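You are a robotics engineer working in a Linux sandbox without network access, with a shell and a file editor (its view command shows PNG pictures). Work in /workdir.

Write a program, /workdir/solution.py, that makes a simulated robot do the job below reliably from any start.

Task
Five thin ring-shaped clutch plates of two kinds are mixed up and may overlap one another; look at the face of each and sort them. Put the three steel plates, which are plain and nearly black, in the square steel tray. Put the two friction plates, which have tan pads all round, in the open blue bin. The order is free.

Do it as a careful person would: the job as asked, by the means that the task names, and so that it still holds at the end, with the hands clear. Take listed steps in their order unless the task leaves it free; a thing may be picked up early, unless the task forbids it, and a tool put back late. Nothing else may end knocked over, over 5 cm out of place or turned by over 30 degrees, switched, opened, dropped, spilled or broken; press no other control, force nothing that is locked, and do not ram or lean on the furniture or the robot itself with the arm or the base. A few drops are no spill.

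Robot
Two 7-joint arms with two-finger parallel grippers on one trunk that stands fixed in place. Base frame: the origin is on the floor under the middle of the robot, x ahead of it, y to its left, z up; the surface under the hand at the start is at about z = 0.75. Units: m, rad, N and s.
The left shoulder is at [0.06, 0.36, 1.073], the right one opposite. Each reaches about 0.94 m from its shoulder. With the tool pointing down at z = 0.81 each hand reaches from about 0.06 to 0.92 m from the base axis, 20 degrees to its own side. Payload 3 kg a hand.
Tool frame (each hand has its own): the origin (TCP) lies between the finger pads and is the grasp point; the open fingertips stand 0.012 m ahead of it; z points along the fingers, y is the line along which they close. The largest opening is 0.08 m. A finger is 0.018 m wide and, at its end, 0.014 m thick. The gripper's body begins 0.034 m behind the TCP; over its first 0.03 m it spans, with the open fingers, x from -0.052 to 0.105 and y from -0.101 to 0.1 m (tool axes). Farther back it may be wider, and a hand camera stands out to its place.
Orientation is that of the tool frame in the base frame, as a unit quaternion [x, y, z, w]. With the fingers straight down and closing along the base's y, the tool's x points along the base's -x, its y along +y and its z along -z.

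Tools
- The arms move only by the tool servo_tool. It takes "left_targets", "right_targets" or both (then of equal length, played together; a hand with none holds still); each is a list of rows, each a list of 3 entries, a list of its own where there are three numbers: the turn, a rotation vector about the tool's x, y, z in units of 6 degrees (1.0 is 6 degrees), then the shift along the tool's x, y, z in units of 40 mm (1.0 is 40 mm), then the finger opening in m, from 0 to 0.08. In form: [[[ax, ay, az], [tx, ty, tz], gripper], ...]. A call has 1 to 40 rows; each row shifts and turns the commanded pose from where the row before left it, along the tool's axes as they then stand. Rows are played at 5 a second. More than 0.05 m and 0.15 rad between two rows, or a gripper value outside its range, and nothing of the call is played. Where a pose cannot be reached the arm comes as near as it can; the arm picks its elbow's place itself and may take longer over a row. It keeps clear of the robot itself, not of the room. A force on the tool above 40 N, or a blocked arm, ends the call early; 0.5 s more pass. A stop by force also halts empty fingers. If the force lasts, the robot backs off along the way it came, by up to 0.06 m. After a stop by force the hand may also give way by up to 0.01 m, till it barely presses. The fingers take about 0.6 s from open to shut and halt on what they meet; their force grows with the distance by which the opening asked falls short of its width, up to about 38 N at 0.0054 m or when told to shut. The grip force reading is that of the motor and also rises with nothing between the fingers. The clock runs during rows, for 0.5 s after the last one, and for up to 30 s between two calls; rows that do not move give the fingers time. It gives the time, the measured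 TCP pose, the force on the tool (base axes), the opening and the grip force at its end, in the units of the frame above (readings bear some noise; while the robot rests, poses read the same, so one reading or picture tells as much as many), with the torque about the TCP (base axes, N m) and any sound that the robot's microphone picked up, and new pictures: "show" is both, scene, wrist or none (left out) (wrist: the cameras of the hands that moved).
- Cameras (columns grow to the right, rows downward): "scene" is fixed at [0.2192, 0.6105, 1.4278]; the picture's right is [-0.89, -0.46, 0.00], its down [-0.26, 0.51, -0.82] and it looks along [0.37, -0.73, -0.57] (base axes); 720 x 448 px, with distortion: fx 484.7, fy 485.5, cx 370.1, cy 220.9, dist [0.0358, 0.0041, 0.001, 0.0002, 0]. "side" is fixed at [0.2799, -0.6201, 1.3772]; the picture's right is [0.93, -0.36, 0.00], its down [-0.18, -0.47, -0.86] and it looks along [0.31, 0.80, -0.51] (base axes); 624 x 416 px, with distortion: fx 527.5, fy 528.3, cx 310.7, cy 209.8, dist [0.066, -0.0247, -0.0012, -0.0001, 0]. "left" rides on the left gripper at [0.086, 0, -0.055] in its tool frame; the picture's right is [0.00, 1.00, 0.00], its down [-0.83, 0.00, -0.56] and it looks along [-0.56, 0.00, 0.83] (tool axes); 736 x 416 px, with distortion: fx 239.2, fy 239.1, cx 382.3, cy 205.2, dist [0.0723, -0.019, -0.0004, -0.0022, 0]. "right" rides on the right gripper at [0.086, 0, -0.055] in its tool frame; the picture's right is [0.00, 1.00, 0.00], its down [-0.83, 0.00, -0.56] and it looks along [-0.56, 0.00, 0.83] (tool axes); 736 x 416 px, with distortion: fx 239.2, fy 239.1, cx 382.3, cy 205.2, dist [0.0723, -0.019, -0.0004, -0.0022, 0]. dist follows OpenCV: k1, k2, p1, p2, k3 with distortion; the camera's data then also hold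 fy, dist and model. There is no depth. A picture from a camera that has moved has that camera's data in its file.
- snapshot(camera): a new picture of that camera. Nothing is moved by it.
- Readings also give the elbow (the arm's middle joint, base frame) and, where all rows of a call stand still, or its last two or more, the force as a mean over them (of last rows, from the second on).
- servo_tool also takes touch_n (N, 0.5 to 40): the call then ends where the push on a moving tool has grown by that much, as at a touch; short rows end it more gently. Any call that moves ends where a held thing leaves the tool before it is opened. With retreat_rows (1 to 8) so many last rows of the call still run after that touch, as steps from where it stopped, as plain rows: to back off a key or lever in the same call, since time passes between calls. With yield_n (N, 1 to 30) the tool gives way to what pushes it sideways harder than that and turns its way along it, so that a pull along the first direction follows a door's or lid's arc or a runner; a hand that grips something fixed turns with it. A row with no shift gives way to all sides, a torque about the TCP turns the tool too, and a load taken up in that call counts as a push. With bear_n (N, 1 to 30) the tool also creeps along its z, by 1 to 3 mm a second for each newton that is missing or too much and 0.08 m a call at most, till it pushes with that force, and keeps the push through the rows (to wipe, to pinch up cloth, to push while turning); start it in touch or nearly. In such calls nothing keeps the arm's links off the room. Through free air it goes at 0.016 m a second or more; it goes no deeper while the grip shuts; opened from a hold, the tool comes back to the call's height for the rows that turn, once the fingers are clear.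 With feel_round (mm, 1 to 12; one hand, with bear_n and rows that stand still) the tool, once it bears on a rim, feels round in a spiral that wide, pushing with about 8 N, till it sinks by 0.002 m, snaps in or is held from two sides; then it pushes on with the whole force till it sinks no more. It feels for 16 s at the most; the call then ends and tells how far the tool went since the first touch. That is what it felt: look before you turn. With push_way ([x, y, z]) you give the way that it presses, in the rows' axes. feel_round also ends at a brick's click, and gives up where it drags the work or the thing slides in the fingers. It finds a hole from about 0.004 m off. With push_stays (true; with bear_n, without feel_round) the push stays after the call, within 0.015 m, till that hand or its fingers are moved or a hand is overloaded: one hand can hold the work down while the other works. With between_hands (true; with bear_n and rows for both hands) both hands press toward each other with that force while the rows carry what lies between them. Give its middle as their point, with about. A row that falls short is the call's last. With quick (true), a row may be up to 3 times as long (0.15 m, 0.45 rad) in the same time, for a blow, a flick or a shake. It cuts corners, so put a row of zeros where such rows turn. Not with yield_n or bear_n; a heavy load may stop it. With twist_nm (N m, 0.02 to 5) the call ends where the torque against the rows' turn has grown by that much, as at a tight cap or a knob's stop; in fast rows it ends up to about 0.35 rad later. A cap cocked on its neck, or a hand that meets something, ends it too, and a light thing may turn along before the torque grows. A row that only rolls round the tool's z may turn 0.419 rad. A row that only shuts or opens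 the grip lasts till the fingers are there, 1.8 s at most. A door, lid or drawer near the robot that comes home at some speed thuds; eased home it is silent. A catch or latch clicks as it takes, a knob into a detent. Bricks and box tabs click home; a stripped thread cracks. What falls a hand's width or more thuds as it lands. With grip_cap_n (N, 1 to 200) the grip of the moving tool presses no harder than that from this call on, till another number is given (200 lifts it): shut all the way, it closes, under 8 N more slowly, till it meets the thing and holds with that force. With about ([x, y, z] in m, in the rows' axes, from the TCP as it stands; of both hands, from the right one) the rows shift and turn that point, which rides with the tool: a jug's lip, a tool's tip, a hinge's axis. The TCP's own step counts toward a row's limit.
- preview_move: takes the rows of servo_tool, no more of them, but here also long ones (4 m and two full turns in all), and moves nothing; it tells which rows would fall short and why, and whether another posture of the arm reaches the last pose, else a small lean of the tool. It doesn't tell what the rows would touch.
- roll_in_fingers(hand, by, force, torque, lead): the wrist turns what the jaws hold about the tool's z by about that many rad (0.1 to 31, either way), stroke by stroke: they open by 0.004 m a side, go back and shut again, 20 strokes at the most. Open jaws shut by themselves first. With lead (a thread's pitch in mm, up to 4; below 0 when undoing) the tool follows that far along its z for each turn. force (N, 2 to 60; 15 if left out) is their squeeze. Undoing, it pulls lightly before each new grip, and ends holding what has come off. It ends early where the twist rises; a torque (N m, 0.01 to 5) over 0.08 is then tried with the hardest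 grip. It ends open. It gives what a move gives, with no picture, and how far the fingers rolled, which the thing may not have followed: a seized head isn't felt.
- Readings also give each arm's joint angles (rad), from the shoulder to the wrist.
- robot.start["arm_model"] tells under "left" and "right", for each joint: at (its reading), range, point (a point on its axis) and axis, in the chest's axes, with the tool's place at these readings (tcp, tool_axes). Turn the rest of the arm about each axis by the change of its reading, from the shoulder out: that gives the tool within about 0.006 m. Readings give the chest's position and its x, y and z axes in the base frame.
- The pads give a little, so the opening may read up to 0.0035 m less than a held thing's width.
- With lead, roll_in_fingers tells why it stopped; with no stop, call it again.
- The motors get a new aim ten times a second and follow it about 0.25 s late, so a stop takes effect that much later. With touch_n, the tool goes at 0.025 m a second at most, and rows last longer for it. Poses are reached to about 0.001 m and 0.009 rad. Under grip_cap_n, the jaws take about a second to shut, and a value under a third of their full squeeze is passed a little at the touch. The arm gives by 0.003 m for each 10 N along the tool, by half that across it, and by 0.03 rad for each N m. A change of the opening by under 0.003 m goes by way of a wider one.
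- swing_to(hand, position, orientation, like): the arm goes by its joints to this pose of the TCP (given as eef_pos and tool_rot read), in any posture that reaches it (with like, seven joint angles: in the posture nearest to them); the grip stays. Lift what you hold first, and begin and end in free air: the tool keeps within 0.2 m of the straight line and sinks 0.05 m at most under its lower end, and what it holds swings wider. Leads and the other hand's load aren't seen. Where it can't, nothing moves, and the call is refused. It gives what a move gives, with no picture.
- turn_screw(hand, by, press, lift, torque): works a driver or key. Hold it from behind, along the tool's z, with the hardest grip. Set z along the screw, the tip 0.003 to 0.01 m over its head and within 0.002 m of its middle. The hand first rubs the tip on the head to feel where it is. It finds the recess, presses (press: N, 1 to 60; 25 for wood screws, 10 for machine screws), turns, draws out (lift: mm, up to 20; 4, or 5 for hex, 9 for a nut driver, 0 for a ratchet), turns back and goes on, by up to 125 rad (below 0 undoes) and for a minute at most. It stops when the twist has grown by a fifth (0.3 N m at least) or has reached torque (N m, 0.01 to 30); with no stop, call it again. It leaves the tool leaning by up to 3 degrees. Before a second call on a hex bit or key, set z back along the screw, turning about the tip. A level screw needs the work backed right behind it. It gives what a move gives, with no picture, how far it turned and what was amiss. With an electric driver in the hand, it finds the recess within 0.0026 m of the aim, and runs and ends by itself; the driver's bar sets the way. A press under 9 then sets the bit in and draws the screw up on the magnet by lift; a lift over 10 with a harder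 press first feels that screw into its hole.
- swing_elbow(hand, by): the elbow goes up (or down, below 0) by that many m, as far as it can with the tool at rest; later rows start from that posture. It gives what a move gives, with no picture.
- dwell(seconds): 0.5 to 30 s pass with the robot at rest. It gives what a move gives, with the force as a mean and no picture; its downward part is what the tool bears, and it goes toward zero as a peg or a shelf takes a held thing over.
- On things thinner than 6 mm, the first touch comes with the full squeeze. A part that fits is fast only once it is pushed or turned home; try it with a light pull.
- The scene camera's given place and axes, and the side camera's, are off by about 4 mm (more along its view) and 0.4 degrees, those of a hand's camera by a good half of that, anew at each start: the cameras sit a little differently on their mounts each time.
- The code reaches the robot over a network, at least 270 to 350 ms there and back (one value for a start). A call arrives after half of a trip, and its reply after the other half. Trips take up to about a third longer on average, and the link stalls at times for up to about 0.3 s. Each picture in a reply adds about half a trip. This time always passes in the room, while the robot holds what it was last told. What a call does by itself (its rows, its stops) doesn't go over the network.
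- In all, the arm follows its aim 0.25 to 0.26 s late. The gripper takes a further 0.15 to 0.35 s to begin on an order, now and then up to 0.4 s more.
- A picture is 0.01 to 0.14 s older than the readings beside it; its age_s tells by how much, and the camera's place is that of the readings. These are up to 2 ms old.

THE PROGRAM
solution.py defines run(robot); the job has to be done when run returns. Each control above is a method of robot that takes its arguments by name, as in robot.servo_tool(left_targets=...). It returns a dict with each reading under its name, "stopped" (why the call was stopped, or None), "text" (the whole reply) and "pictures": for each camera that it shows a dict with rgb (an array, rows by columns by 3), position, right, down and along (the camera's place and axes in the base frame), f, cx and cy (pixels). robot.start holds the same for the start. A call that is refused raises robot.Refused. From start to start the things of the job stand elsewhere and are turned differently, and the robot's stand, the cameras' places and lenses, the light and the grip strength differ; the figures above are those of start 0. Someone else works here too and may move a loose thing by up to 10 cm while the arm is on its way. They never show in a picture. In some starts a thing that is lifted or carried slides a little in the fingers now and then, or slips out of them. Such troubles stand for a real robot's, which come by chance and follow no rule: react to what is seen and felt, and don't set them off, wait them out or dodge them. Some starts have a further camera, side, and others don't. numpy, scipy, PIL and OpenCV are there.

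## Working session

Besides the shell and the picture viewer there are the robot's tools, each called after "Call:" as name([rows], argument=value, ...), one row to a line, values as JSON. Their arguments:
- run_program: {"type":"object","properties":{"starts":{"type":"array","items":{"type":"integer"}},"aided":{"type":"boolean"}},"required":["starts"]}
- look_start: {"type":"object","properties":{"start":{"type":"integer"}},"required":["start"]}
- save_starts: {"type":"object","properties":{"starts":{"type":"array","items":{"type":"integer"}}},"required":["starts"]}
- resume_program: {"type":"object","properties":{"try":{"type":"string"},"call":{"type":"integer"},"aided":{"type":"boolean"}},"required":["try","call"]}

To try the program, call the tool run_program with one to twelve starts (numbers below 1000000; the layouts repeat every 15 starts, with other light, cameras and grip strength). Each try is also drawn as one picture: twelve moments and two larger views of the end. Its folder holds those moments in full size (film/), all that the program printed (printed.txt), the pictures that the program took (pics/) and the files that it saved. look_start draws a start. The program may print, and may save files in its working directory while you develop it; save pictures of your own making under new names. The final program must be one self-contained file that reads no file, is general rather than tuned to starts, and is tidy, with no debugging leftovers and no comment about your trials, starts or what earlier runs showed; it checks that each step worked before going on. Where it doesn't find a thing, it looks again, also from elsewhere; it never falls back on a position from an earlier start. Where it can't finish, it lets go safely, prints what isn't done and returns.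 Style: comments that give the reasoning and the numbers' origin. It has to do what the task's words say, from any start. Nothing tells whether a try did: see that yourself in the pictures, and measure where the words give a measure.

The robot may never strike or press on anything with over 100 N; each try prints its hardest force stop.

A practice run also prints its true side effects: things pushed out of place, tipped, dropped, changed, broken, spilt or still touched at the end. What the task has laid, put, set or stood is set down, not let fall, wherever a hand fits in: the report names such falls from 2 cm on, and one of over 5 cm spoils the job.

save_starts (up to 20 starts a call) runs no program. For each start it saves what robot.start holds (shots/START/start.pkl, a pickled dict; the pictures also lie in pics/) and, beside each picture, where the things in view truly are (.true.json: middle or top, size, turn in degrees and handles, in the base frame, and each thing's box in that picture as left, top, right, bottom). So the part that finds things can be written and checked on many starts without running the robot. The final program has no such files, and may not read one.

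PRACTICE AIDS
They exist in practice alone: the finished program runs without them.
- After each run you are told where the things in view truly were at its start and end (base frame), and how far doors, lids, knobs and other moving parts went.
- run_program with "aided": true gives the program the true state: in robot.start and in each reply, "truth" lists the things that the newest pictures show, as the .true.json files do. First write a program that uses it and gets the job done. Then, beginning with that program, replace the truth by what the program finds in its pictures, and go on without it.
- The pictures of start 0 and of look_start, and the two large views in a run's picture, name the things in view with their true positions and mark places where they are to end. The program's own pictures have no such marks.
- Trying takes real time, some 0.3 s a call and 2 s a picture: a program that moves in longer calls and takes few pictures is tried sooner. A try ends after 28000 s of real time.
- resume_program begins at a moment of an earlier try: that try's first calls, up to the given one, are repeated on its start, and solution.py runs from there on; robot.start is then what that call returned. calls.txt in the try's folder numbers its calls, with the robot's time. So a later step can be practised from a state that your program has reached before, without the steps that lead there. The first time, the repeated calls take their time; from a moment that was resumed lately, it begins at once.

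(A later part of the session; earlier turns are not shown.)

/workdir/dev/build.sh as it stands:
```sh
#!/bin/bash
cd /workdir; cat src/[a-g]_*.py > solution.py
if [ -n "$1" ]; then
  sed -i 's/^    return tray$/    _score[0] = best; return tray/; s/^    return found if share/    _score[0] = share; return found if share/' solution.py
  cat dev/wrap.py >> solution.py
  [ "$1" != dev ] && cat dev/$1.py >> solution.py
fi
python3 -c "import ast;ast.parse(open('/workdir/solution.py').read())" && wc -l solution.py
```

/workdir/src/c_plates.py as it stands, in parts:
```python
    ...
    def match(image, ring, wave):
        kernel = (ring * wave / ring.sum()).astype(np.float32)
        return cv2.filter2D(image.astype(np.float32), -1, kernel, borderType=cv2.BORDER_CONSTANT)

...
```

```bash
cd /workdir && dev/build.sh && grep -n "_score\|truth\|pickle\|open(" solution.py; cat dev/wrap.py; cat dev/f2.py; ls runs | tail -5
```

```text
829 solution.py


# ---- dev only
import pickle, time as _t
_L = []
def _log(*a):
    _L.append(' '.join(map(str, a))); open('log.txt', 'w').write('\n'.join(_L) + '\n')
_play, _look, _n = Arm.play, Arm.look, [0]
import sys as _s
def _where():
    f = _s._getframe(2); names = []
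    while f and f.f_code.co_name != 'run':
        if f.f_code.co_name not in ('glide', 'go', '<listcomp>'): names.append(f.f_code.co_name)
        f = f.f_back
    return names[0] if names else ''
def play(self, rows, **o):
    r = _play(self, rows, **o); R = self.readings; h = self.name
    _log(R['clock'], _where(), h[0], len(rows), self.tcp, 'w', self.width, 'f', R[h + '_finger_force'], 'F', R[h + '_contact_force'], (r or '')[:90])
    return r
def look(self):
    robot = self.robot
    class P:
        def snapshot(s, **k):
            s.r = robot.snapshot(**k); return s.r
    self.robot = p = P()
    try: v = _look(self)
    finally: self.robot = robot
    tag = _where().replace('_', '')
    pickle.dump({'pic': p.r['pictures'][self.name], 'cam': self.name, 'last': {k: x for k, x in self.readings.items() if k not in ('pictures', 'truth')}, 'truth': p.r.get('truth')}, open(f'v{_n[0]:02d}_{tag}_{self.name}.pkl', 'wb'))
    _log('LOOK', _n[0], tag); _n[0] += 1
    return v
Arm.play, Arm.look = play, look
def _spy(name, show):
    f = globals()[name]
    def g(*a, **k):
        r = f(*a, **k); _log('  ', name, show(r)); return r
    globals()[name] = g
_score = [0]
_box = lambda r: (r.centre[:2].round(4) if r else None, round(float(r.yaw), 1) if r else None, round(float(_score[0]), 2))
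_spy('find_tray', _box); _spy('fit_bin', _box)
_spy('find_plates', lambda r: ' '.join(f'{p.kind[0]}({p.centre[0]:.3f},{p.centre[1]:.3f}){p.score:.2f}' for p in sorted(r, key=lambda p: p.centre[1])))
_spy('covered', lambda r: round(r, 2)); _spy('grasp_yaws', lambda r: r[:5])
_spy('route_round', lambda r: [(t[:2].round(3).tolist(), y) for t, y in r])

# ---- fault injection: the harness opens the fingers part of the way through a carrying move
_go, _run, _rng, _left = Arm.go, run, [None], {STEEL: 1, FRICTION: 2}
def go(self, tcp, tool, *a, **k):
    far = np.linalg.norm(tcp - self.tcp)
    if self.load and _left[self.load] and far > 0.08 and _rng[0].random() < 0.45 and self.tool[2, 2] < -0.99:
        _left[self.load] -= 1; s = _rng[0].uniform(0.1, 0.9); keep = self.grip
        self.glide(self.tcp + s * (tcp - self.tcp), self.tool, 0.025)
        print('DROP', self.load, self.tcp.round(3))
        _play(self, [[[0, 0, 0], [0, 0, 0], 0.044 if self.load == STEEL else 0.016]] * 3)
        _play(self, [[[0, 0, 0], [0, 0, 0], keep]])
    return _go(self, tcp, tool, *a, **k)
Arm.go = go
def run(robot):
    _rng[0] = np.random.default_rng(int(1e4 * abs(robot.start['left_eef_pos'][0] + robot.start['right_eef_pos'][2]))); _run(robot)
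017_start10
017_start12
017_start2
017_start4
017_start8
```

Call:
run_program(starts=[29,30,31,32,33,34,35,36,37,38,39,40])

```text
start 29: the program ran to its end; ended at 293 s after 133 calls; force stops 0; side effects: none; picture: runs/018_start29/film.png
truly, at the start (base frame, m): steel clutch plate middle [0.599, -0.06, 0.754], turned -90.0 degrees; steel soaking tray middle [0.763, 0.241, 0.77], turned 0.0 degrees; worn friction plate middle [0.599, -0.01, 0.754], turned -90.0 degrees; parts bin middle [0.765, -0.081, 0.812], turned 0.0 degrees; steel clutch plate middle [0.599, 0.04, 0.754], turned -90.0 degrees; worn friction plate middle [0.599, 0.09, 0.753], turned -90.0 degrees; steel clutch plate middle [0.599, 0.14, 0.751], turned -90.0 degrees
truly, at the end (base frame, m): steel clutch plate middle [0.775, 0.256, 0.755], turned -44.0 degrees; steel soaking tray middle [0.763, 0.241, 0.77], turned 0.0 degrees; worn friction plate middle [0.761, -0.111, 0.755], turned -75.0 degrees; parts bin middle [0.765, -0.081, 0.812], turned 0.0 degrees; steel clutch plate middle [0.752, 0.255, 0.757], turned -135.0 degrees; worn friction plate middle [0.762, -0.103, 0.758], turned -75.0 degrees; steel clutch plate middle [0.753, 0.231, 0.759], turned -135.0 degrees; wire brush middle [0.615, -0.37, 0.77], turned 88.0 degrees; blue plastic scraper middle [0.724, -0.344, 0.761], turned 85.0 degrees
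The steel plates are in the tray.
The friction plates are in the bin.

start 30: the program ran to its end; ended at 290 s after 131 calls; force stops 0; side effects: none; picture: runs/018_start30/film.png
truly, at the start (base frame, m): steel clutch plate middle [0.499, -0.06, 0.754], turned -90.0 degrees; steel soaking tray middle [0.662, 0.175, 0.77], turned -7.0 degrees; worn friction plate middle [0.499, -0.01, 0.754], turned -90.0 degrees; parts bin middle [0.665, -0.081, 0.812], turned 0.0 degrees; steel clutch plate middle [0.499, 0.04, 0.754], turned -90.0 degrees; worn friction plate middle [0.499, 0.09, 0.753], turned -90.0 degrees; steel clutch plate middle [0.499, 0.14, 0.751], turned -90.0 degrees; wire brush middle [0.515, -0.37, 0.77], turned 88.0 degrees; blue plastic scraper middle [0.624, -0.344, 0.761], turned 85.0 degrees
truly, at the end (base frame, m): steel clutch plate middle [0.653, 0.194, 0.755], turned -46.0 degrees; steel soaking tray middle [0.663, 0.174, 0.77], turned -7.0 degrees; worn friction plate middle [0.678, -0.137, 0.755], turned -106.0 degrees; parts bin middle [0.665, -0.081, 0.812], turned 0.0 degrees; steel clutch plate middle [0.648, 0.168, 0.757], turned -150.0 degrees; worn friction plate middle [0.664, -0.107, 0.758], turned -82.0 degrees; steel clutch plate middle [0.674, 0.165, 0.759], turned -135.0 degrees; wire brush middle [0.515, -0.37, 0.77], turned 88.0 degrees; blue plastic scraper middle [0.624, -0.344, 0.761], turned 85.0 degrees
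The steel plates are in the tray.
The friction plates are in the bin.

start 31: the program ran to its end; ended at 303 s after 146 calls; force stops 0; side effects: friction plate was dropped, not set down; worn friction plate was let fall 14 cm into its place; picture: runs/018_start31/film.png
truly, at the start (base frame, m): steel clutch plate middle [0.499, -0.16, 0.754], turned -90.0 degrees; steel soaking tray middle [0.687, 0.078, 0.77], turned -180.0 degrees; worn friction plate middle [0.499, -0.11, 0.754], turned -90.0 degrees; parts bin middle [0.665, -0.181, 0.812], turned 0.0 degrees; steel clutch plate middle [0.499, -0.06, 0.754], turned -90.0 degrees; worn friction plate middle [0.499, -0.01, 0.753], turned -90.0 degrees; steel clutch plate middle [0.499, 0.04, 0.751], turned -90.0 degrees; low round stool middle [0.816, 0.353, 0.833], turned -90.0 degrees; wire brush middle [0.515, -0.47, 0.77], turned 88.0 degrees; small nut middle [0.854, 0.193, 0.752], turned -80.0 degrees
truly, at the end (base frame, m): steel clutch plate middle [0.698, 0.089, 0.755], turned -45.0 degrees; steel soaking tray middle [0.688, 0.077, 0.77], turned -180.0 degrees; worn friction plate middle [0.679, -0.227, 0.755], turned -89.0 degrees; parts bin middle [0.665, -0.182, 0.812], turned 0.0 degrees; steel clutch plate middle [0.673, 0.09, 0.757], turned -135.0 degrees; worn friction plate middle [0.664, -0.213, 0.758], turned -77.0 degrees; steel clutch plate middle [0.675, 0.065, 0.759], turned -135.0 degrees; low round stool middle [0.816, 0.353, 0.833], turned -90.0 degrees; wire brush middle [0.515, -0.47, 0.77], turned 88.0 degrees
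Starting over: stopped in row 4 (right hand): the held thing left the tool; the commanded pose is now the measured one
The steel plates are in the tray.
The friction plates are in the bin.

start 32: the program ran to its end; ended at 304 s after 137 calls; force stops 0; side effects: worn friction plate was let fall 3 cm into its place; picture: runs/018_start32/film.png
truly, at the start (base frame, m): steel clutch plate middle [0.499, -0.11, 0.754], turned -90.0 degrees; steel soaking tray middle [0.72, 0.167, 0.77], turned -97.0 degrees; worn friction plate middle [0.499, -0.06, 0.754], turned -90.0 degrees; parts bin middle [0.665, -0.131, 0.812], turned 0.0 degrees; steel clutch plate middle [0.499, -0.01, 0.754], turned -90.0 degrees; worn friction plate middle [0.499, 0.04, 0.753], turned -90.0 degrees; steel clutch plate middle [0.499, 0.09, 0.751], turned -90.0 degrees; low round stool middle [0.816, 0.403, 0.833], turned -90.0 degrees; wire brush middle [0.515, -0.42, 0.77], turned 88.0 degrees; small nut middle [0.854, 0.243, 0.752], turned -80.0 degrees; blue plastic scraper middle [0.624, -0.394, 0.761], turned 85.0 degrees
truly, at the end (base frame, m): steel clutch plate middle [0.711, 0.181, 0.755], turned -45.0 degrees; steel soaking tray middle [0.72, 0.167, 0.77], turned -97.0 degrees; worn friction plate middle [0.662, -0.157, 0.755], turned -76.0 degrees; parts bin middle [0.665, -0.131, 0.812], turned 0.0 degrees; steel clutch plate middle [0.706, 0.158, 0.757], turned -149.0 degrees; worn friction plate middle [0.667, -0.175, 0.758], turned -81.0 degrees; steel clutch plate middle [0.729, 0.151, 0.759], turned -136.0 degrees; wire brush middle [0.515, -0.42, 0.77], turned 88.0 degrees; blue plastic scraper middle [0.624, -0.394, 0.761],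 turned 85.0 degrees; low round stool middle [0.816, 0.403, 0.833], turned -90.0 degrees
The steel plates are in the tray.
The friction plates are in the bin.

start 33: the program ran to its end; ended at 283 s after 135 calls; force stops 0; side effects: none; picture: runs/018_start33/film.png
truly, at the start (base frame, m): steel clutch plate middle [0.549, -0.06, 0.754], turned -90.0 degrees; steel soaking tray middle [0.618, 0.316, 0.77], turned 140.0 degrees; worn friction plate middle [0.549, -0.01, 0.754], turned -90.0 degrees; parts bin middle [0.715, -0.081, 0.812], turned 0.0 degrees; steel clutch plate middle [0.549, 0.04, 0.754], turned -90.0 degrees; worn friction plate middle [0.549, 0.09, 0.753], turned -90.0 degrees; steel clutch plate middle [0.549, 0.14, 0.751], turned -90.0 degrees; wire brush middle [0.565, -0.37, 0.77], turned 88.0 degrees
truly, at the end (base frame, m): steel clutch plate middle [0.619, 0.329, 0.755], turned -74.0 degrees; steel soaking tray middle [0.618, 0.315, 0.77], turned 140.0 degrees; worn friction plate middle [0.708, -0.101, 0.755], turned -78.0 degrees; parts bin middle [0.715, -0.081, 0.812], turned 0.0 degrees; steel clutch plate middle [0.6, 0.312, 0.757], turned -90.0 degrees; worn friction plate middle [0.71, -0.116, 0.758], turned -71.0 degrees; steel clutch plate middle [0.621, 0.299, 0.759], turned -105.0 degrees; wire brush middle [0.565, -0.37, 0.77], turned 88.0 degrees; blue plastic scraper middle [0.674, -0.344, 0.761], turned 85.0 degrees
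The steel plates are in the tray.
The friction plates are in the bin.

start 34: the program ran to its end; ended at 294 s after 137 calls; force stops 0; side effects: none; picture: runs/018_start34/film.png
truly, at the start (base frame, m): steel clutch plate middle [0.499, -0.06, 0.754], turned -90.0 degrees; steel soaking tray middle [0.716, 0.198, 0.77], turned 19.0 degrees; worn friction plate middle [0.499, -0.01, 0.754], turned -90.0 degrees; parts bin middle [0.665, -0.081, 0.812], turned 0.0 degrees; steel clutch plate middle [0.499, 0.04, 0.754], turned -90.0 degrees; worn friction plate middle [0.499, 0.09, 0.753], turned -90.0 degrees; steel clutch plate middle [0.499, 0.14, 0.751], turned -90.0 degrees; wire brush middle [0.515, -0.37, 0.77], turned 88.0 degrees; low round stool middle [0.815, 0.453, 0.833], turned -90.0 degrees; blue plastic scraper middle [0.624, -0.344, 0.761], turned 85.0 degrees
truly, at the end (base frame, m): steel clutch plate middle [0.724, 0.215, 0.755], turned -105.0 degrees; steel soaking tray middle [0.716, 0.198, 0.77], turned 19.0 degrees; worn friction plate middle [0.663, -0.111, 0.755], turned -78.0 degrees; parts bin middle [0.665, -0.081, 0.812], turned 0.0 degrees; steel clutch plate middle [0.7, 0.207, 0.757], turned -119.0 degrees; worn friction plate middle [0.66, -0.109, 0.758], turned -75.0 degrees; steel clutch plate middle [0.708, 0.184, 0.759], turned -119.0 degrees; wire brush middle [0.515, -0.37, 0.77], turned 88.0 degrees; blue plastic scraper middle [0.624, -0.344, 0.761], turned 85.0 degrees
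The steel plates are in the tray.
The friction plates are in the bin.

start 35: the program ran to its end; ended at 304 s after 135 calls; force stops 0; side effects: none; picture: runs/018_start35/film.png
truly, at the start (base frame, m): steel clutch plate middle [0.499, -0.06, 0.754], turned -90.0 degrees; steel soaking tray middle [0.574, 0.3, 0.77], turned 14.0 degrees; worn friction plate middle [0.499, -0.01, 0.754], turned -90.0 degrees; parts bin middle [0.665, -0.081, 0.812], turned 0.0 degrees; steel clutch plate middle [0.499, 0.04, 0.754], turned -90.0 degrees; worn friction plate middle [0.499, 0.09, 0.753], turned -90.0 degrees; steel clutch plate middle [0.499, 0.14, 0.751], turned -90.0 degrees; wire brush middle [0.515, -0.37, 0.77], turned 88.0 degrees; blue plastic scraper middle [0.624, -0.344, 0.761], turned 85.0 degrees
truly, at the end (base frame, m): steel clutch plate middle [0.584, 0.314, 0.755], turned -120.0 degrees; steel soaking tray middle [0.574, 0.3, 0.77], turned 14.0 degrees; worn friction plate middle [0.678, -0.119, 0.755], turned -112.0 degrees; parts bin middle [0.665, -0.081, 0.812], turned 0.0 degrees; steel clutch plate middle [0.561, 0.307, 0.757], turned -30.0 degrees; worn friction plate middle [0.663, -0.109, 0.758], turned -76.0 degrees; steel clutch plate middle [0.566, 0.286, 0.759], turned -149.0 degrees; wire brush middle [0.515, -0.37, 0.77], turned 88.0 degrees; blue plastic scraper middle [0.624, -0.344, 0.761], turned 85.0 degrees
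The steel plates are in the tray.
The friction plates are in the bin.

start 36: the program ran to its end; ended at 286 s after 133 calls; force stops 0; side effects: none; picture: runs/018_start36/film.png
truly, at the start (base frame, m): steel clutch plate middle [0.599, -0.06, 0.754], turned -90.0 degrees; steel soaking tray middle [0.761, 0.223, 0.77], turned 96.0 degrees; worn friction plate middle [0.599, -0.01, 0.754], turned -90.0 degrees; parts bin middle [0.765, -0.081, 0.812], turned 0.0 degrees; steel clutch plate middle [0.599, 0.04, 0.754], turned -90.0 degrees; worn friction plate middle [0.599, 0.09, 0.753], turned -90.0 degrees; steel clutch plate middle [0.599, 0.14, 0.751], turned -90.0 degrees; wire brush middle [0.615, -0.37, 0.77], turned 88.0 degrees; blue plastic scraper middle [0.724, -0.344, 0.761], turned 85.0 degrees
truly, at the end (base frame, m): steel clutch plate middle [0.772, 0.232, 0.755], turned -45.0 degrees; steel soaking tray middle [0.761, 0.223, 0.77], turned 96.0 degrees; worn friction plate middle [0.766, -0.109, 0.755], turned -86.0 degrees; parts bin middle [0.765, -0.081, 0.812], turned 0.0 degrees; steel clutch plate middle [0.751, 0.23, 0.757], turned -30.0 degrees; worn friction plate middle [0.76, -0.102, 0.758], turned -76.0 degrees; steel clutch plate middle [0.754, 0.208, 0.759], turned -135.0 degrees; wire brush middle [0.615, -0.37, 0.77], turned 88.0 degrees; blue plastic scraper middle [0.724, -0.344, 0.761], turned 85.0 degrees
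The steel plates are in the tray.
The friction plates are in the bin.

start 37: the program ran to its end; ended at 289 s after 135 calls; force stops 0; side effects: none; picture: runs/018_start37/film.png
truly, at the start (base frame, m): steel clutch plate middle [0.549, -0.16, 0.754], turned -90.0 degrees; steel soaking tray middle [0.768, 0.093, 0.77], turned -102.0 degrees; worn friction plate middle [0.549, -0.11, 0.754], turned -90.0 degrees; parts bin middle [0.715, -0.181, 0.812], turned 0.0 degrees; steel clutch plate middle [0.549, -0.06, 0.754], turned -90.0 degrees; worn friction plate middle [0.549, -0.01, 0.753], turned -90.0 degrees; steel clutch plate middle [0.549, 0.04, 0.751], turned -90.0 degrees; wire brush middle [0.565, -0.47, 0.77], turned 88.0 degrees; blue plastic scraper middle [0.674, -0.444, 0.761], turned 85.0 degrees; low round stool middle [0.865, 0.353, 0.833], turned -90.0 degrees
truly, at the end (base frame, m): steel clutch plate middle [0.759, 0.106, 0.755], turned -60.0 degrees; steel soaking tray middle [0.768, 0.093, 0.77], turned -102.0 degrees; worn friction plate middle [0.713, -0.212, 0.755], turned -77.0 degrees; parts bin middle [0.715, -0.181, 0.812], turned 0.0 degrees; steel clutch plate middle [0.753, 0.084, 0.757], turned -148.0 degrees; worn friction plate middle [0.712, -0.208, 0.758], turned -74.0 degrees; steel clutch plate middle [0.777, 0.083, 0.759], turned -59.0 degrees; wire brush middle [0.565, -0.47, 0.77], turned 88.0 degrees
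The steel plates are in the tray.
The friction plates are in the bin.

start 38: the program ran to its end; ended at 302 s after 138 calls; force stops 0; side effects: none; picture: runs/018_start38/film.png
truly, at the start (base frame, m): steel clutch plate middle [0.499, -0.06, 0.754], turned -90.0 degrees; steel soaking tray middle [0.554, 0.335, 0.77], turned 69.0 degrees; worn friction plate middle [0.499, -0.01, 0.754], turned -90.0 degrees; parts bin middle [0.665, -0.081, 0.812], turned 0.0 degrees; steel clutch plate middle [0.499, 0.04, 0.754], turned -90.0 degrees; worn friction plate middle [0.499, 0.09, 0.753], turned -90.0 degrees; steel clutch plate middle [0.499, 0.14, 0.751], turned -90.0 degrees; wire brush middle [0.515, -0.37, 0.77], turned 88.0 degrees; blue plastic scraper middle [0.624, -0.344, 0.761], turned 85.0 degrees; low round stool middle [0.815, 0.453, 0.833], turned -90.0 degrees
truly, at the end (base frame, m): steel clutch plate middle [0.549, 0.349, 0.755], turned -60.0 degrees; steel soaking tray middle [0.555, 0.334, 0.77], turned 69.0 degrees; worn friction plate middle [0.661, -0.106, 0.755], turned -77.0 degrees; parts bin middle [0.665, -0.081, 0.812], turned 0.0 degrees; steel clutch plate middle [0.541, 0.328, 0.757], turned -60.0 degrees; worn friction plate middle [0.666, -0.121, 0.758], turned -80.0 degrees; steel clutch plate middle [0.563, 0.32, 0.759], turned -150.0 degrees; wire brush middle [0.515, -0.37, 0.77], turned 88.0 degrees; blue plastic scraper middle [0.624, -0.344, 0.761], turned 85.0 degrees
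The steel plates are in the tray.
The friction plates are in the bin.

start 39: the program ran to its end; ended at 301 s after 133 calls; force stops 0; side effects: none; picture: runs/018_start39/film.png
truly, at the start (base frame, m): steel clutch plate middle [0.499, -0.11, 0.754], turned -90.0 degrees; steel soaking tray middle [0.693, 0.181, 0.77], turned 96.0 degrees; worn friction plate middle [0.499, -0.06, 0.754], turned -90.0 degrees; parts bin middle [0.665, -0.131, 0.812], turned 0.0 degrees; steel clutch plate middle [0.499, -0.01, 0.754], turned -90.0 degrees; worn friction plate middle [0.499, 0.04, 0.753], turned -90.0 degrees; steel clutch plate middle [0.499, 0.09, 0.751], turned -90.0 degrees; wire brush middle [0.515, -0.42, 0.77], turned 88.0 degrees; low round stool middle [0.816, 0.403, 0.833], turned -90.0 degrees; blue plastic scraper middle [0.624, -0.394, 0.761], turned 85.0 degrees; small nut middle [0.854, 0.243, 0.752], turned -80.0 degrees
truly, at the end (base frame, m): steel clutch plate middle [0.704, 0.194, 0.755], turned -44.0 degrees; steel soaking tray middle [0.693, 0.181, 0.77], turned 96.0 degrees; worn friction plate middle [0.661, -0.152, 0.755], turned -74.0 degrees; parts bin middle [0.665, -0.131, 0.812], turned 0.0 degrees; steel clutch plate middle [0.679, 0.192, 0.757], turned -30.0 degrees; worn friction plate middle [0.665, -0.167, 0.758], turned -80.0 degrees; steel clutch plate middle [0.686, 0.169, 0.759], turned -136.0 degrees; wire brush middle [0.515, -0.42, 0.77], turned 88.0 degrees; blue plastic scraper middle [0.624, -0.394, 0.761], turned 85.0 degrees; low round stool middle [0.816, 0.403, 0.833], turned -90.0 degrees
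The steel plates are in the tray.
The friction plates are in the bin.

start 40: the program ran to its end; ended at 287 s after 134 calls; force stops 0; side effects: none; picture: runs/018_start40/film.png
truly, at the start (base frame, m): steel clutch plate middle [0.549, -0.16, 0.754], turned -90.0 degrees; steel soaking tray middle [0.622, 0.233, 0.77], turned 42.0 degrees; worn friction plate middle [0.549, -0.11, 0.754], turned -90.0 degrees; parts bin middle [0.715, -0.181, 0.812], turned 0.0 degrees; steel clutch plate middle [0.549, -0.06, 0.754], turned -90.0 degrees; worn friction plate middle [0.549, -0.01, 0.753], turned -90.0 degrees; steel clutch plate middle [0.549, 0.04, 0.751], turned -90.0 degrees; low round stool middle [0.865, 0.353, 0.833], turned -90.0 degrees; wire brush middle [0.565, -0.47, 0.77], turned 88.0 degrees
truly, at the end (base frame, m): steel clutch plate middle [0.624, 0.25, 0.755], turned -90.0 degrees; steel soaking tray middle [0.622, 0.233, 0.77], turned 42.0 degrees; worn friction plate middle [0.712, -0.207, 0.755], turned -79.0 degrees; parts bin middle [0.715, -0.181, 0.812], turned 0.0 degrees; steel clutch plate middle [0.609, 0.233, 0.757], turned -90.0 degrees; worn friction plate middle [0.715, -0.22, 0.758], turned -77.0 degrees; steel clutch plate middle [0.625, 0.216, 0.759], turned -92.0 degrees; wire brush middle [0.565, -0.47, 0.77], turned 88.0 degrees
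The steel plates are in the tray.
The friction plates are in the bin.
```

```bash
cd /workdir && cp solution.py dev/solution_018.py && ls runs/018_start31 && cut -c1-220 runs/018_start31/calls.txt | sed -n 1,150p
```

```text
calls.txt
film
film.png
pics
printed.txt
solution.py
1 1.1 s servo_tool
2 3.6 s servo_tool
3 4.0 s snapshot
4 4.7 s snapshot
5 11.5 s servo_tool
6 11.8 s preview_move
7 15.1 s servo_tool
8 15.4 s snapshot
9 17.7 s servo_tool
10 19.5 s servo_tool
11 19.9 s snapshot
12 23.1 s servo_tool
13 24.3 s servo_tool
14 28.9 s servo_tool
15 31.1 s servo_tool
16 32.9 s servo_tool
17 34.5 s servo_tool
18 35.5 s servo_tool
19 38.8 s servo_tool
20 41.6 s servo_tool
21 41.9 s snapshot
22 50.9 s servo_tool
23 52.9 s servo_tool
24 55.0 s servo_tool
25 57.6 s servo_tool
26 57.9 s snapshot
27 60.8 s servo_tool
28 63.3 s servo_tool
29 63.6 s snapshot
30 64.2 s snapshot
31 70.3 s servo_tool
32 70.6 s preview_move
33 72.9 s servo_tool
34 73.3 s snapshot
35 75.5 s servo_tool
36 77.3 s servo_tool
37 77.6 s snapshot
38 80.8 s servo_tool
39 81.9 s servo_tool
40 86.3 s servo_tool
41 87.8 s servo_tool
42 89.7 s servo_tool
43 92.1 s servo_tool
44 95.0 s servo_tool
45 95.4 s snapshot
46 98.5 s servo_tool
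47 99.9 s servo_tool
48 101.4 s servo_tool
49 102.6 s servo_tool
50 105.2 s servo_tool
51 107.7 s servo_tool
52 108.0 s snapshot
53 108.6 s snapshot
54 113.8 s servo_tool
55 115.8 s servo_tool
56 116.2 s snapshot
57 116.7 s snapshot
58 120.7 s servo_tool
59 123.1 s servo_tool
60 123.5 s snapshot
61 124.0 s snapshot
62 128.3 s servo_tool
63 128.6 s preview_move
64 131.3 s servo_tool
65 131.7 s snapshot
66 133.9 s servo_tool
67 135.9 s servo_tool
68 136.2 s snapshot
69 139.5 s servo_tool
70 140.6 s servo_tool
71 144.5 s servo_tool
72 146.4 s servo_tool
73 148.2 s servo_tool
74 149.5 s servo_tool
75 150.7 s servo_tool
76 153.1 s servo_tool
77 155.9 s servo_tool
78 156.2 s snapshot
79 165.2 s servo_tool
80 166.8 s servo_tool
81 169.0 s servo_tool
82 171.7 s servo_tool
83 172.0 s snapshot
84 175.0 s servo_tool
85 177.4 s servo_tool
86 177.8 s snapshot
87 178.3 s snapshot
88 184.3 s servo_tool
89 186.4 s servo_tool
90 186.7 s snapshot
91 187.3 s snapshot
92 191.1 s servo_tool
93 193.5 s servo_tool
94 193.9 s snapshot
95 194.4 s snapshot
96 198.5 s servo_tool
97 198.8 s preview_move
98 201.2 s servo_tool
99 201.5 s snapshot
100 203.8 s servo_tool
101 205.6 s servo_tool
102 205.9 s snapshot
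103 209.2 s servo_tool
104 213.2 s servo_tool
105 214.7 s servo_tool
106 216.6 s servo_tool
107 219.0 s servo_tool
108 222.2 s servo_tool
109 222.6 s snapshot
110 225.6 s servo_tool
111 230.1 s servo_tool
112 235.1 s servo_tool
113 236.9 s servo_tool
114 238.4 s servo_tool
115 241.0 s servo_tool
116 243.7 s servo_tool
117 244.0 s snapshot
118 246.7 s servo_tool
119 249.1 s servo_tool
120 249.4 s snapshot
121 249.9 s snapshot
122 255.9 s servo_tool
123 256.2 s preview_move
124 258.6 s servo_tool
125 258.9 s snapshot
126 261.2 s servo_tool
127 263.0 s servo_tool
128 263.4 s snapshot
129 266.6 s servo_tool
130 267.7 s servo_tool
131 271.6 s servo_tool
132 273.7 s servo_tool
133 275.6 s servo_tool
134 276.8 s servo_tool
135 277.8 s servo_tool
136 279.2 s servo_tool
137 282.0 s servo_tool
138 282.3 s snapshot
139 291.9 s servo_tool
140 293.2 s servo_tool
141 295.7 s servo_tool
142 296.0 s snapshot
143 299.1 s servo_tool
144 301.5 s servo_tool
145 301.9 s snapshot
146 302.4 s snapshot
```

View /workdir/runs/018_start31/film.png

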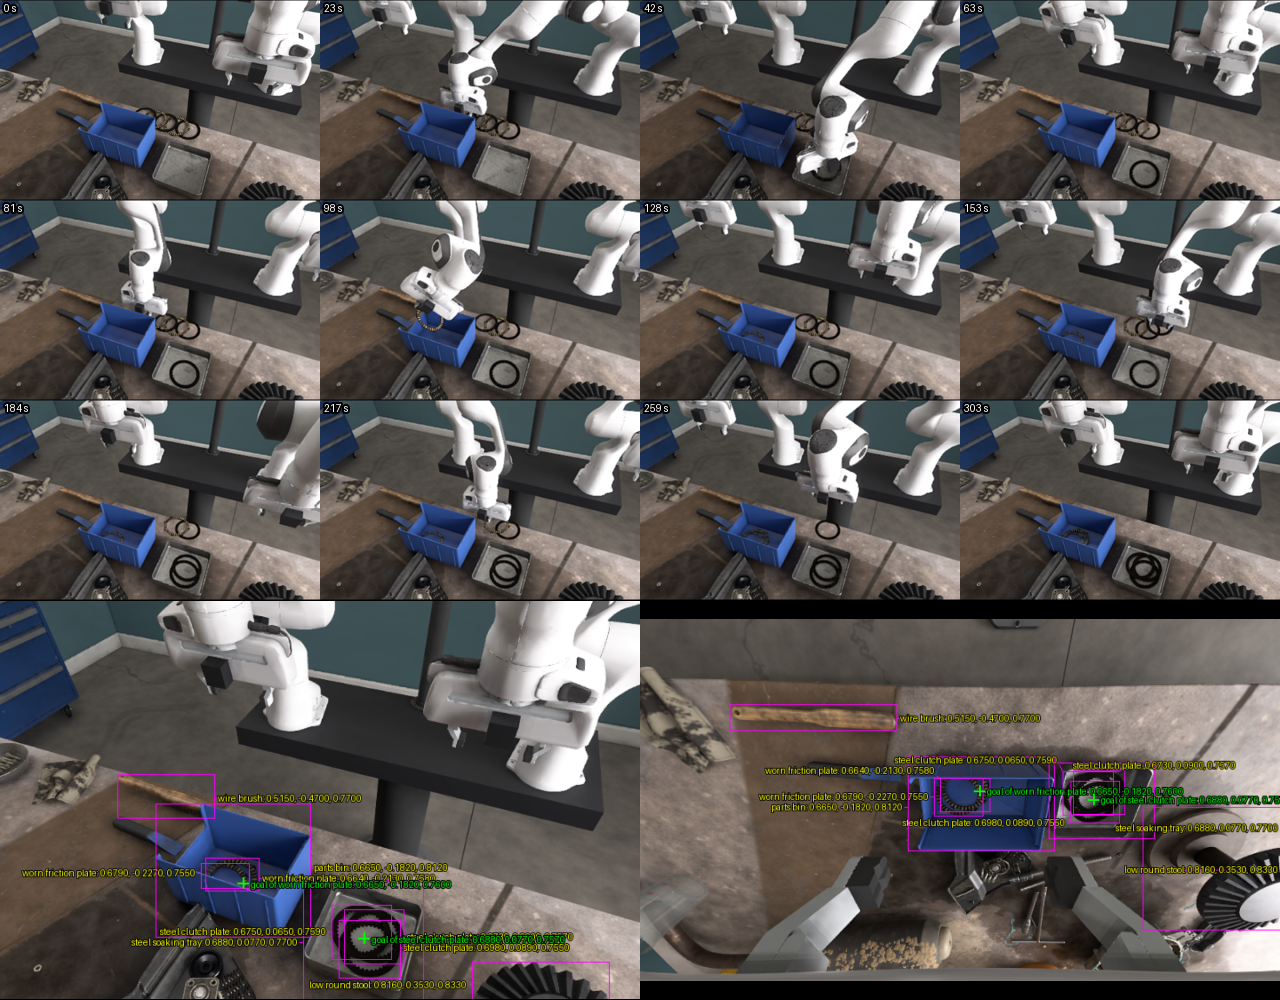

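```bash
cd /workdir && ls runs/018_start31/pics runs/018_start31/film | head -80; cat runs/018_start31/printed.txt; ls dev
```

```text
runs/018_start31/film:
00_0s.png
01_23s.png
02_42s.png
03_63s.png
04_81s.png
05_98s.png
06_128s.png
07_153s.png
08_184s.png
09_217s.png
10_259s.png
11_303s.png

runs/018_start31/pics:
000_left.json
000_left.png
000_right.json
000_right.png
000_scene.json
000_scene.png
000_side.json
000_side.png
003_left.json
003_left.png
004_right.json
004_right.png
009_left.json
009_left.png
013_left.json
013_left.png
027_left.json
027_left.png
034_left.json
034_left.png
038_left.json
038_left.png
039_right.json
039_right.png
044_right.json
044_right.png
048_right.json
048_right.png
059_right.json
059_right.png
068_left.json
068_left.png
069_right.json
069_right.png
073_left.json
073_left.png
074_right.json
074_right.png
078_left.json
078_left.png
079_right.json
079_right.png
084_left.json
084_left.png
088_left.json
088_left.png
100_left.json
100_left.png
106_left.json
106_left.png
110_left.json
110_left.png
111_right.json
111_right.png
115_left.json
115_left.png
116_right.json
116_right.png
119_left.json
119_left.png
120_right.json
120_right.png
125_right.json
125_right.png
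129_right.json
Starting over: stopped in row 4 (right hand): the held thing left the tool; the commanded pose is now the measured one
The steel plates are in the tray.
The friction plates are in the bin.
R.pkl
base.py
base2.py
base3.py
build.sh
e1.py
e2.py
e3.py
e4.py
e5.py
e6.py
e7.py
e8.py
e9.py
f1.py
f2.py
fit.py
fit2.py
geo.py
h.py
held.py
mont.py
pm.py
short.py
solution_018.py
stats.py
t1.py
t10.py
t11.py
t12.py
t13.py
t14.py
t15.py
t2.py
t3.py
t4.py
t5.py
t6.py
t7.py
t8.py
t9.py
truth.py
v1.py
wrap.py
```

```bash
cd /workdir && python3 -c "
from PIL import Image
a=Image.open('runs/018_start31/pics/048_right.png');print(a.size)
import glob
print(sorted(glob.glob('runs/018_start31/pics/*_right.png')))
b=Image.open('runs/018_start31/film/05_98s.png');print(b.size)
c=b.crop((b.width*15//100,b.height*25//100,b.width*55//100,b.height*85//100));c=c.resize((c.width*3,c.height*3),Image.LANCZOS)
W=Image.new('RGB',(736+c.width,max(832,c.height)))
W.paste(Image.open('runs/018_start31/pics/048_right.png'),(0,0));W.paste(Image.open('runs/018_start31/pics/129_right.png'),(0,416));W.paste(c,(736,0));W.save('/tmp/m.png')
"
```

```text
(736, 416)
['runs/018_start31/pics/000_right.png', 'runs/018_start31/pics/004_right.png', 'runs/018_start31/pics/039_right.png', 'runs/018_start31/pics/044_right.png', 'runs/018_start31/pics/048_right.png', 'runs/018_start31/pics/059_right.png', 'runs/018_start31/pics/069_right.png', 'runs/018_start31/pics/074_right.png', 'runs/018_start31/pics/079_right.png', 'runs/018_start31/pics/111_right.png', 'runs/018_start31/pics/116_right.png', 'runs/018_start31/pics/120_right.png', 'runs/018_start31/pics/125_right.png', 'runs/018_start31/pics/129_right.png', 'runs/018_start31/pics/137_right.png', 'runs/018_start31/pics/147_right.png', 'runs/018_start31/pics/151_right.png',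 'runs/018_start31/pics/179_right.png']
(640, 400)
```

View /tmp/m.png

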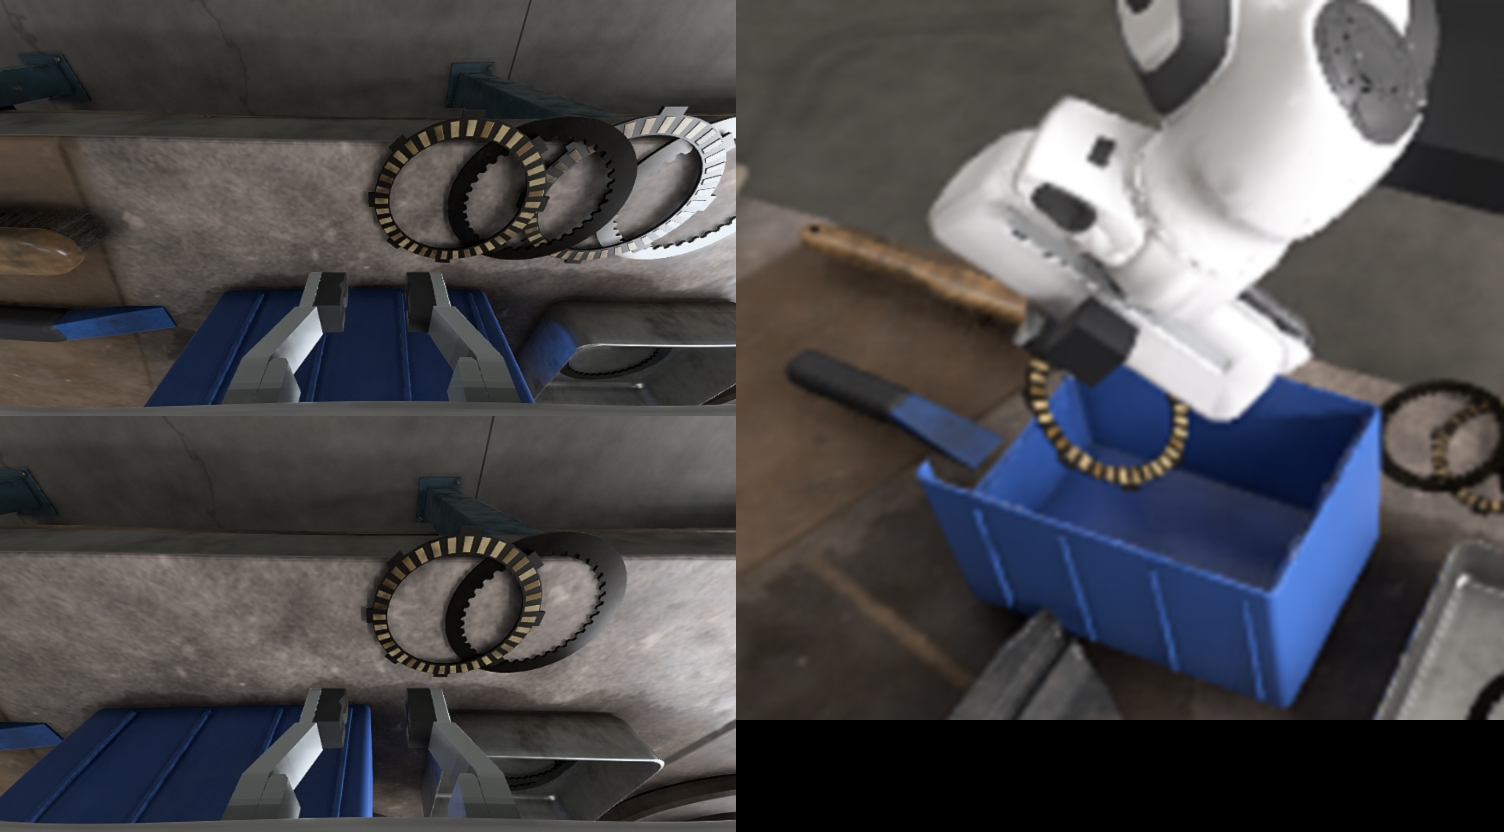

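```bash
cd /workdir && python3 -c "
from PIL import Image
W=Image.new('RGB',(1472,832))
for i,n in enumerate(['059','137']):
    a=Image.open(f'runs/018_start31/pics/{n}_right.png');W.paste(a,(736*i,0))
    W.paste(a.crop((300,220,484,324)).resize((736,416),Image.LANCZOS),(736*i,416))
W.save('/tmp/m.png')
"
for d in runs/01[2-7]_*; do [ -f $d/log.txt ] && python3 - $d <<'E'
import sys,re
d=sys.argv[1];cur=[];out=[]
for l in open(d+'/log.txt'):
    m=re.match(r'([\d.]+) (\w+) (\w) (\d+) \[(.*?)\] w ([\d.e-]+) f ([\d.e-]+)',l)
    if not m: continue
    w=float(m[6])
    if w<0.0185: cur.append((w,float(m[7]),float(m[5].split()[2])))
    elif cur: out.append(cur);cur=[]
for c in out: print(d[5:],'f%.0f z%.4f'%(c[0][1],c[0][2]),' '.join('%.1f'%(1000*w) for w,f,z in c))
E
done
```

```text
014_start15 f30 z0.7624 10.5 10.5 10.5 10.5 10.5 10.5 10.5 10.5
014_start15 f30 z0.7625 10.6 10.6 10.5 10.5 10.5 10.5 10.5 10.5
014_start22 f22 z0.7627 10.4 10.4 10.4 10.4 10.4 10.4 10.4 10.3 10.3
014_start22 f23 z0.7623 10.6 10.6 10.6 10.6 10.5 10.6 10.6 10.6
015_start16 f22 z0.7622 10.5 10.5 10.5 10.5 10.4 10.5 10.5
015_start16 f22 z0.7623 10.6 10.6 10.6 9.8 9.7 9.7 9.7 9.6
015_start17 f28 z0.7622 10.2 10.2 10.2 10.2 10.1 10.1 10.2 10.2 10.2
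015_start17 f28 z0.7622 10.6 10.6 10.6 10.6 10.5 10.6 10.6 10.6 10.6 10.6
015_start18 f24 z0.7625 10.3 10.3 10.3 10.3 10.2 10.3 10.3 10.3
015_start18 f23 z0.7625 10.5 10.5 10.5 10.4 10.4 10.4 10.4 10.4
015_start19 f34 z0.7624 10.4 10.4 10.4 10.4 10.3 10.4 10.4 10.4
015_start19 f34 z0.7622 10.4 10.4 10.4 10.4 10.4 10.4 10.4 10.4 10.4
015_start20 f25 z0.7624 10.3 10.2 10.2 10.2 10.2 10.2 10.2 10.2
015_start20 f25 z0.7623 10.8 10.7 10.7 10.7 10.7 10.7 10.7 10.7
015_start21 f39 z0.7624 10.4 10.3 10.3 10.3 10.3 10.3 9.1 0.0
015_start21 f39 z0.7625 10.3 10.2 10.2 9.7 9.7 9.5 9.5 0.1
015_start23 f39 z0.7624 10.3 10.3 10.3 10.3 10.3 10.3 10.3 10.3
015_start23 f39 z0.7623 10.2 10.2 9.7 9.6 9.6 9.6 9.6 9.6
015_start24 f39 z0.7623 10.4 10.3 9.1 9.1 9.1 9.1 0.1
015_start24 f39 z0.7627 10.6 10.5 10.5 10.5 10.5 10.5 10.5 10.5
015_start25 f33 z0.7625 10.3 10.3 10.3 10.3 10.3 10.3 10.3 10.3 10.3
015_start25 f34 z0.7624 10.4 10.4 10.4 10.4 10.4 10.4 10.4 10.4
015_start26 f39 z0.7624 10.4 10.4 10.4 10.4 10.4 10.4 10.4 10.4
015_start26 f39 z0.7626 10.4 10.4 10.4 9.9 9.9 9.9 9.9 9.9
015_start27 f30 z0.7623 10.6 10.6 10.5 10.5 10.5 10.5 10.6 10.6
015_start27 f30 z0.7626 10.4 10.4 10.3 10.3 10.3 10.3 10.4 10.4
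015_start28 f44 z0.7624 10.3 10.3 10.3 10.3 10.3 10.3 10.3 10.3 10.3
015_start28 f44 z0.7625 10.2 10.2 10.2 10.2 10.0 10.0 10.4 10.4
016_start0 f38 z0.7623 10.2 10.2 10.2 10.2 10.2 10.2 10.2 10.2 10.2
016_start0 f38 z0.7624 10.1 10.1 10.0 10.0 10.0 10.0 10.0 10.0 10.0
016_start3 f28 z0.7624 11.0 11.0 11.0 10.9 10.9 10.9 10.9 10.9
016_start3 f28 z0.7624 10.0 10.2 10.4 10.4 10.4 10.4 10.4 10.4 10.4
016_start3 f28 z0.7622 10.2 10.2 9.5 9.5 9.5 9.5 9.5 0.0
016_start5 f36 z0.7624 10.7 10.7 10.7 10.7 10.7 10.6 10.7 10.7 10.7
016_start5 f36 z0.7626 10.2 10.2 10.2 10.2 10.2 10.2 10.2 10.2 10.2 10.2
016_start9 f38 z0.7626 10.7 10.7 10.7 10.2 10.2 10.1 10.1 9.8 0.0
016_start9 f38 z0.7622 10.5 10.4 10.4 10.4 10.4 10.4 10.4 10.4 10.4
017_start1 f22 z0.7624 10.8 10.8 10.8 10.8 0.0
017_start1 f22 z0.7625 10.6 10.6 10.6 0.2
017_start1 f22 z0.7623 10.3 10.3 10.3 10.3 10.3 10.3 10.3 10.2 10.2
017_start10 f27 z0.7622 10.2 10.2 10.2 10.2 10.1 10.1 10.2 10.1 10.1
017_start10 f27 z0.7624 10.5 10.5 10.5 10.5 10.4 10.4 10.5 10.5
017_start12 f42 z0.7624 10.2 10.2 10.2 10.2 0.0
017_start12 f42 z0.7624 10.5 10.5 10.5 0.0
017_start12 f42 z0.7624 10.0 10.0 9.6 0.0
017_start2 f20 z0.7623 11.0 11.0 11.0 11.0 11.0 11.0 11.0 11.0
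017_start2 f20 z0.7625 10.5 10.4 10.4 0.0
017_start2 f20 z0.7626 10.1 10.1 10.1 0.0
017_start2 f20 z0.7623 10.5 10.5 10.5 10.5 10.5 10.5 10.5 10.5
017_start4 f24 z0.7623 10.7 10.7 10.7 10.7 0.0
017_start4 f24 z0.7623 10.6 10.6 10.5 10.5 0.0
017_start4 f24 z0.7623 10.9 0.0
```

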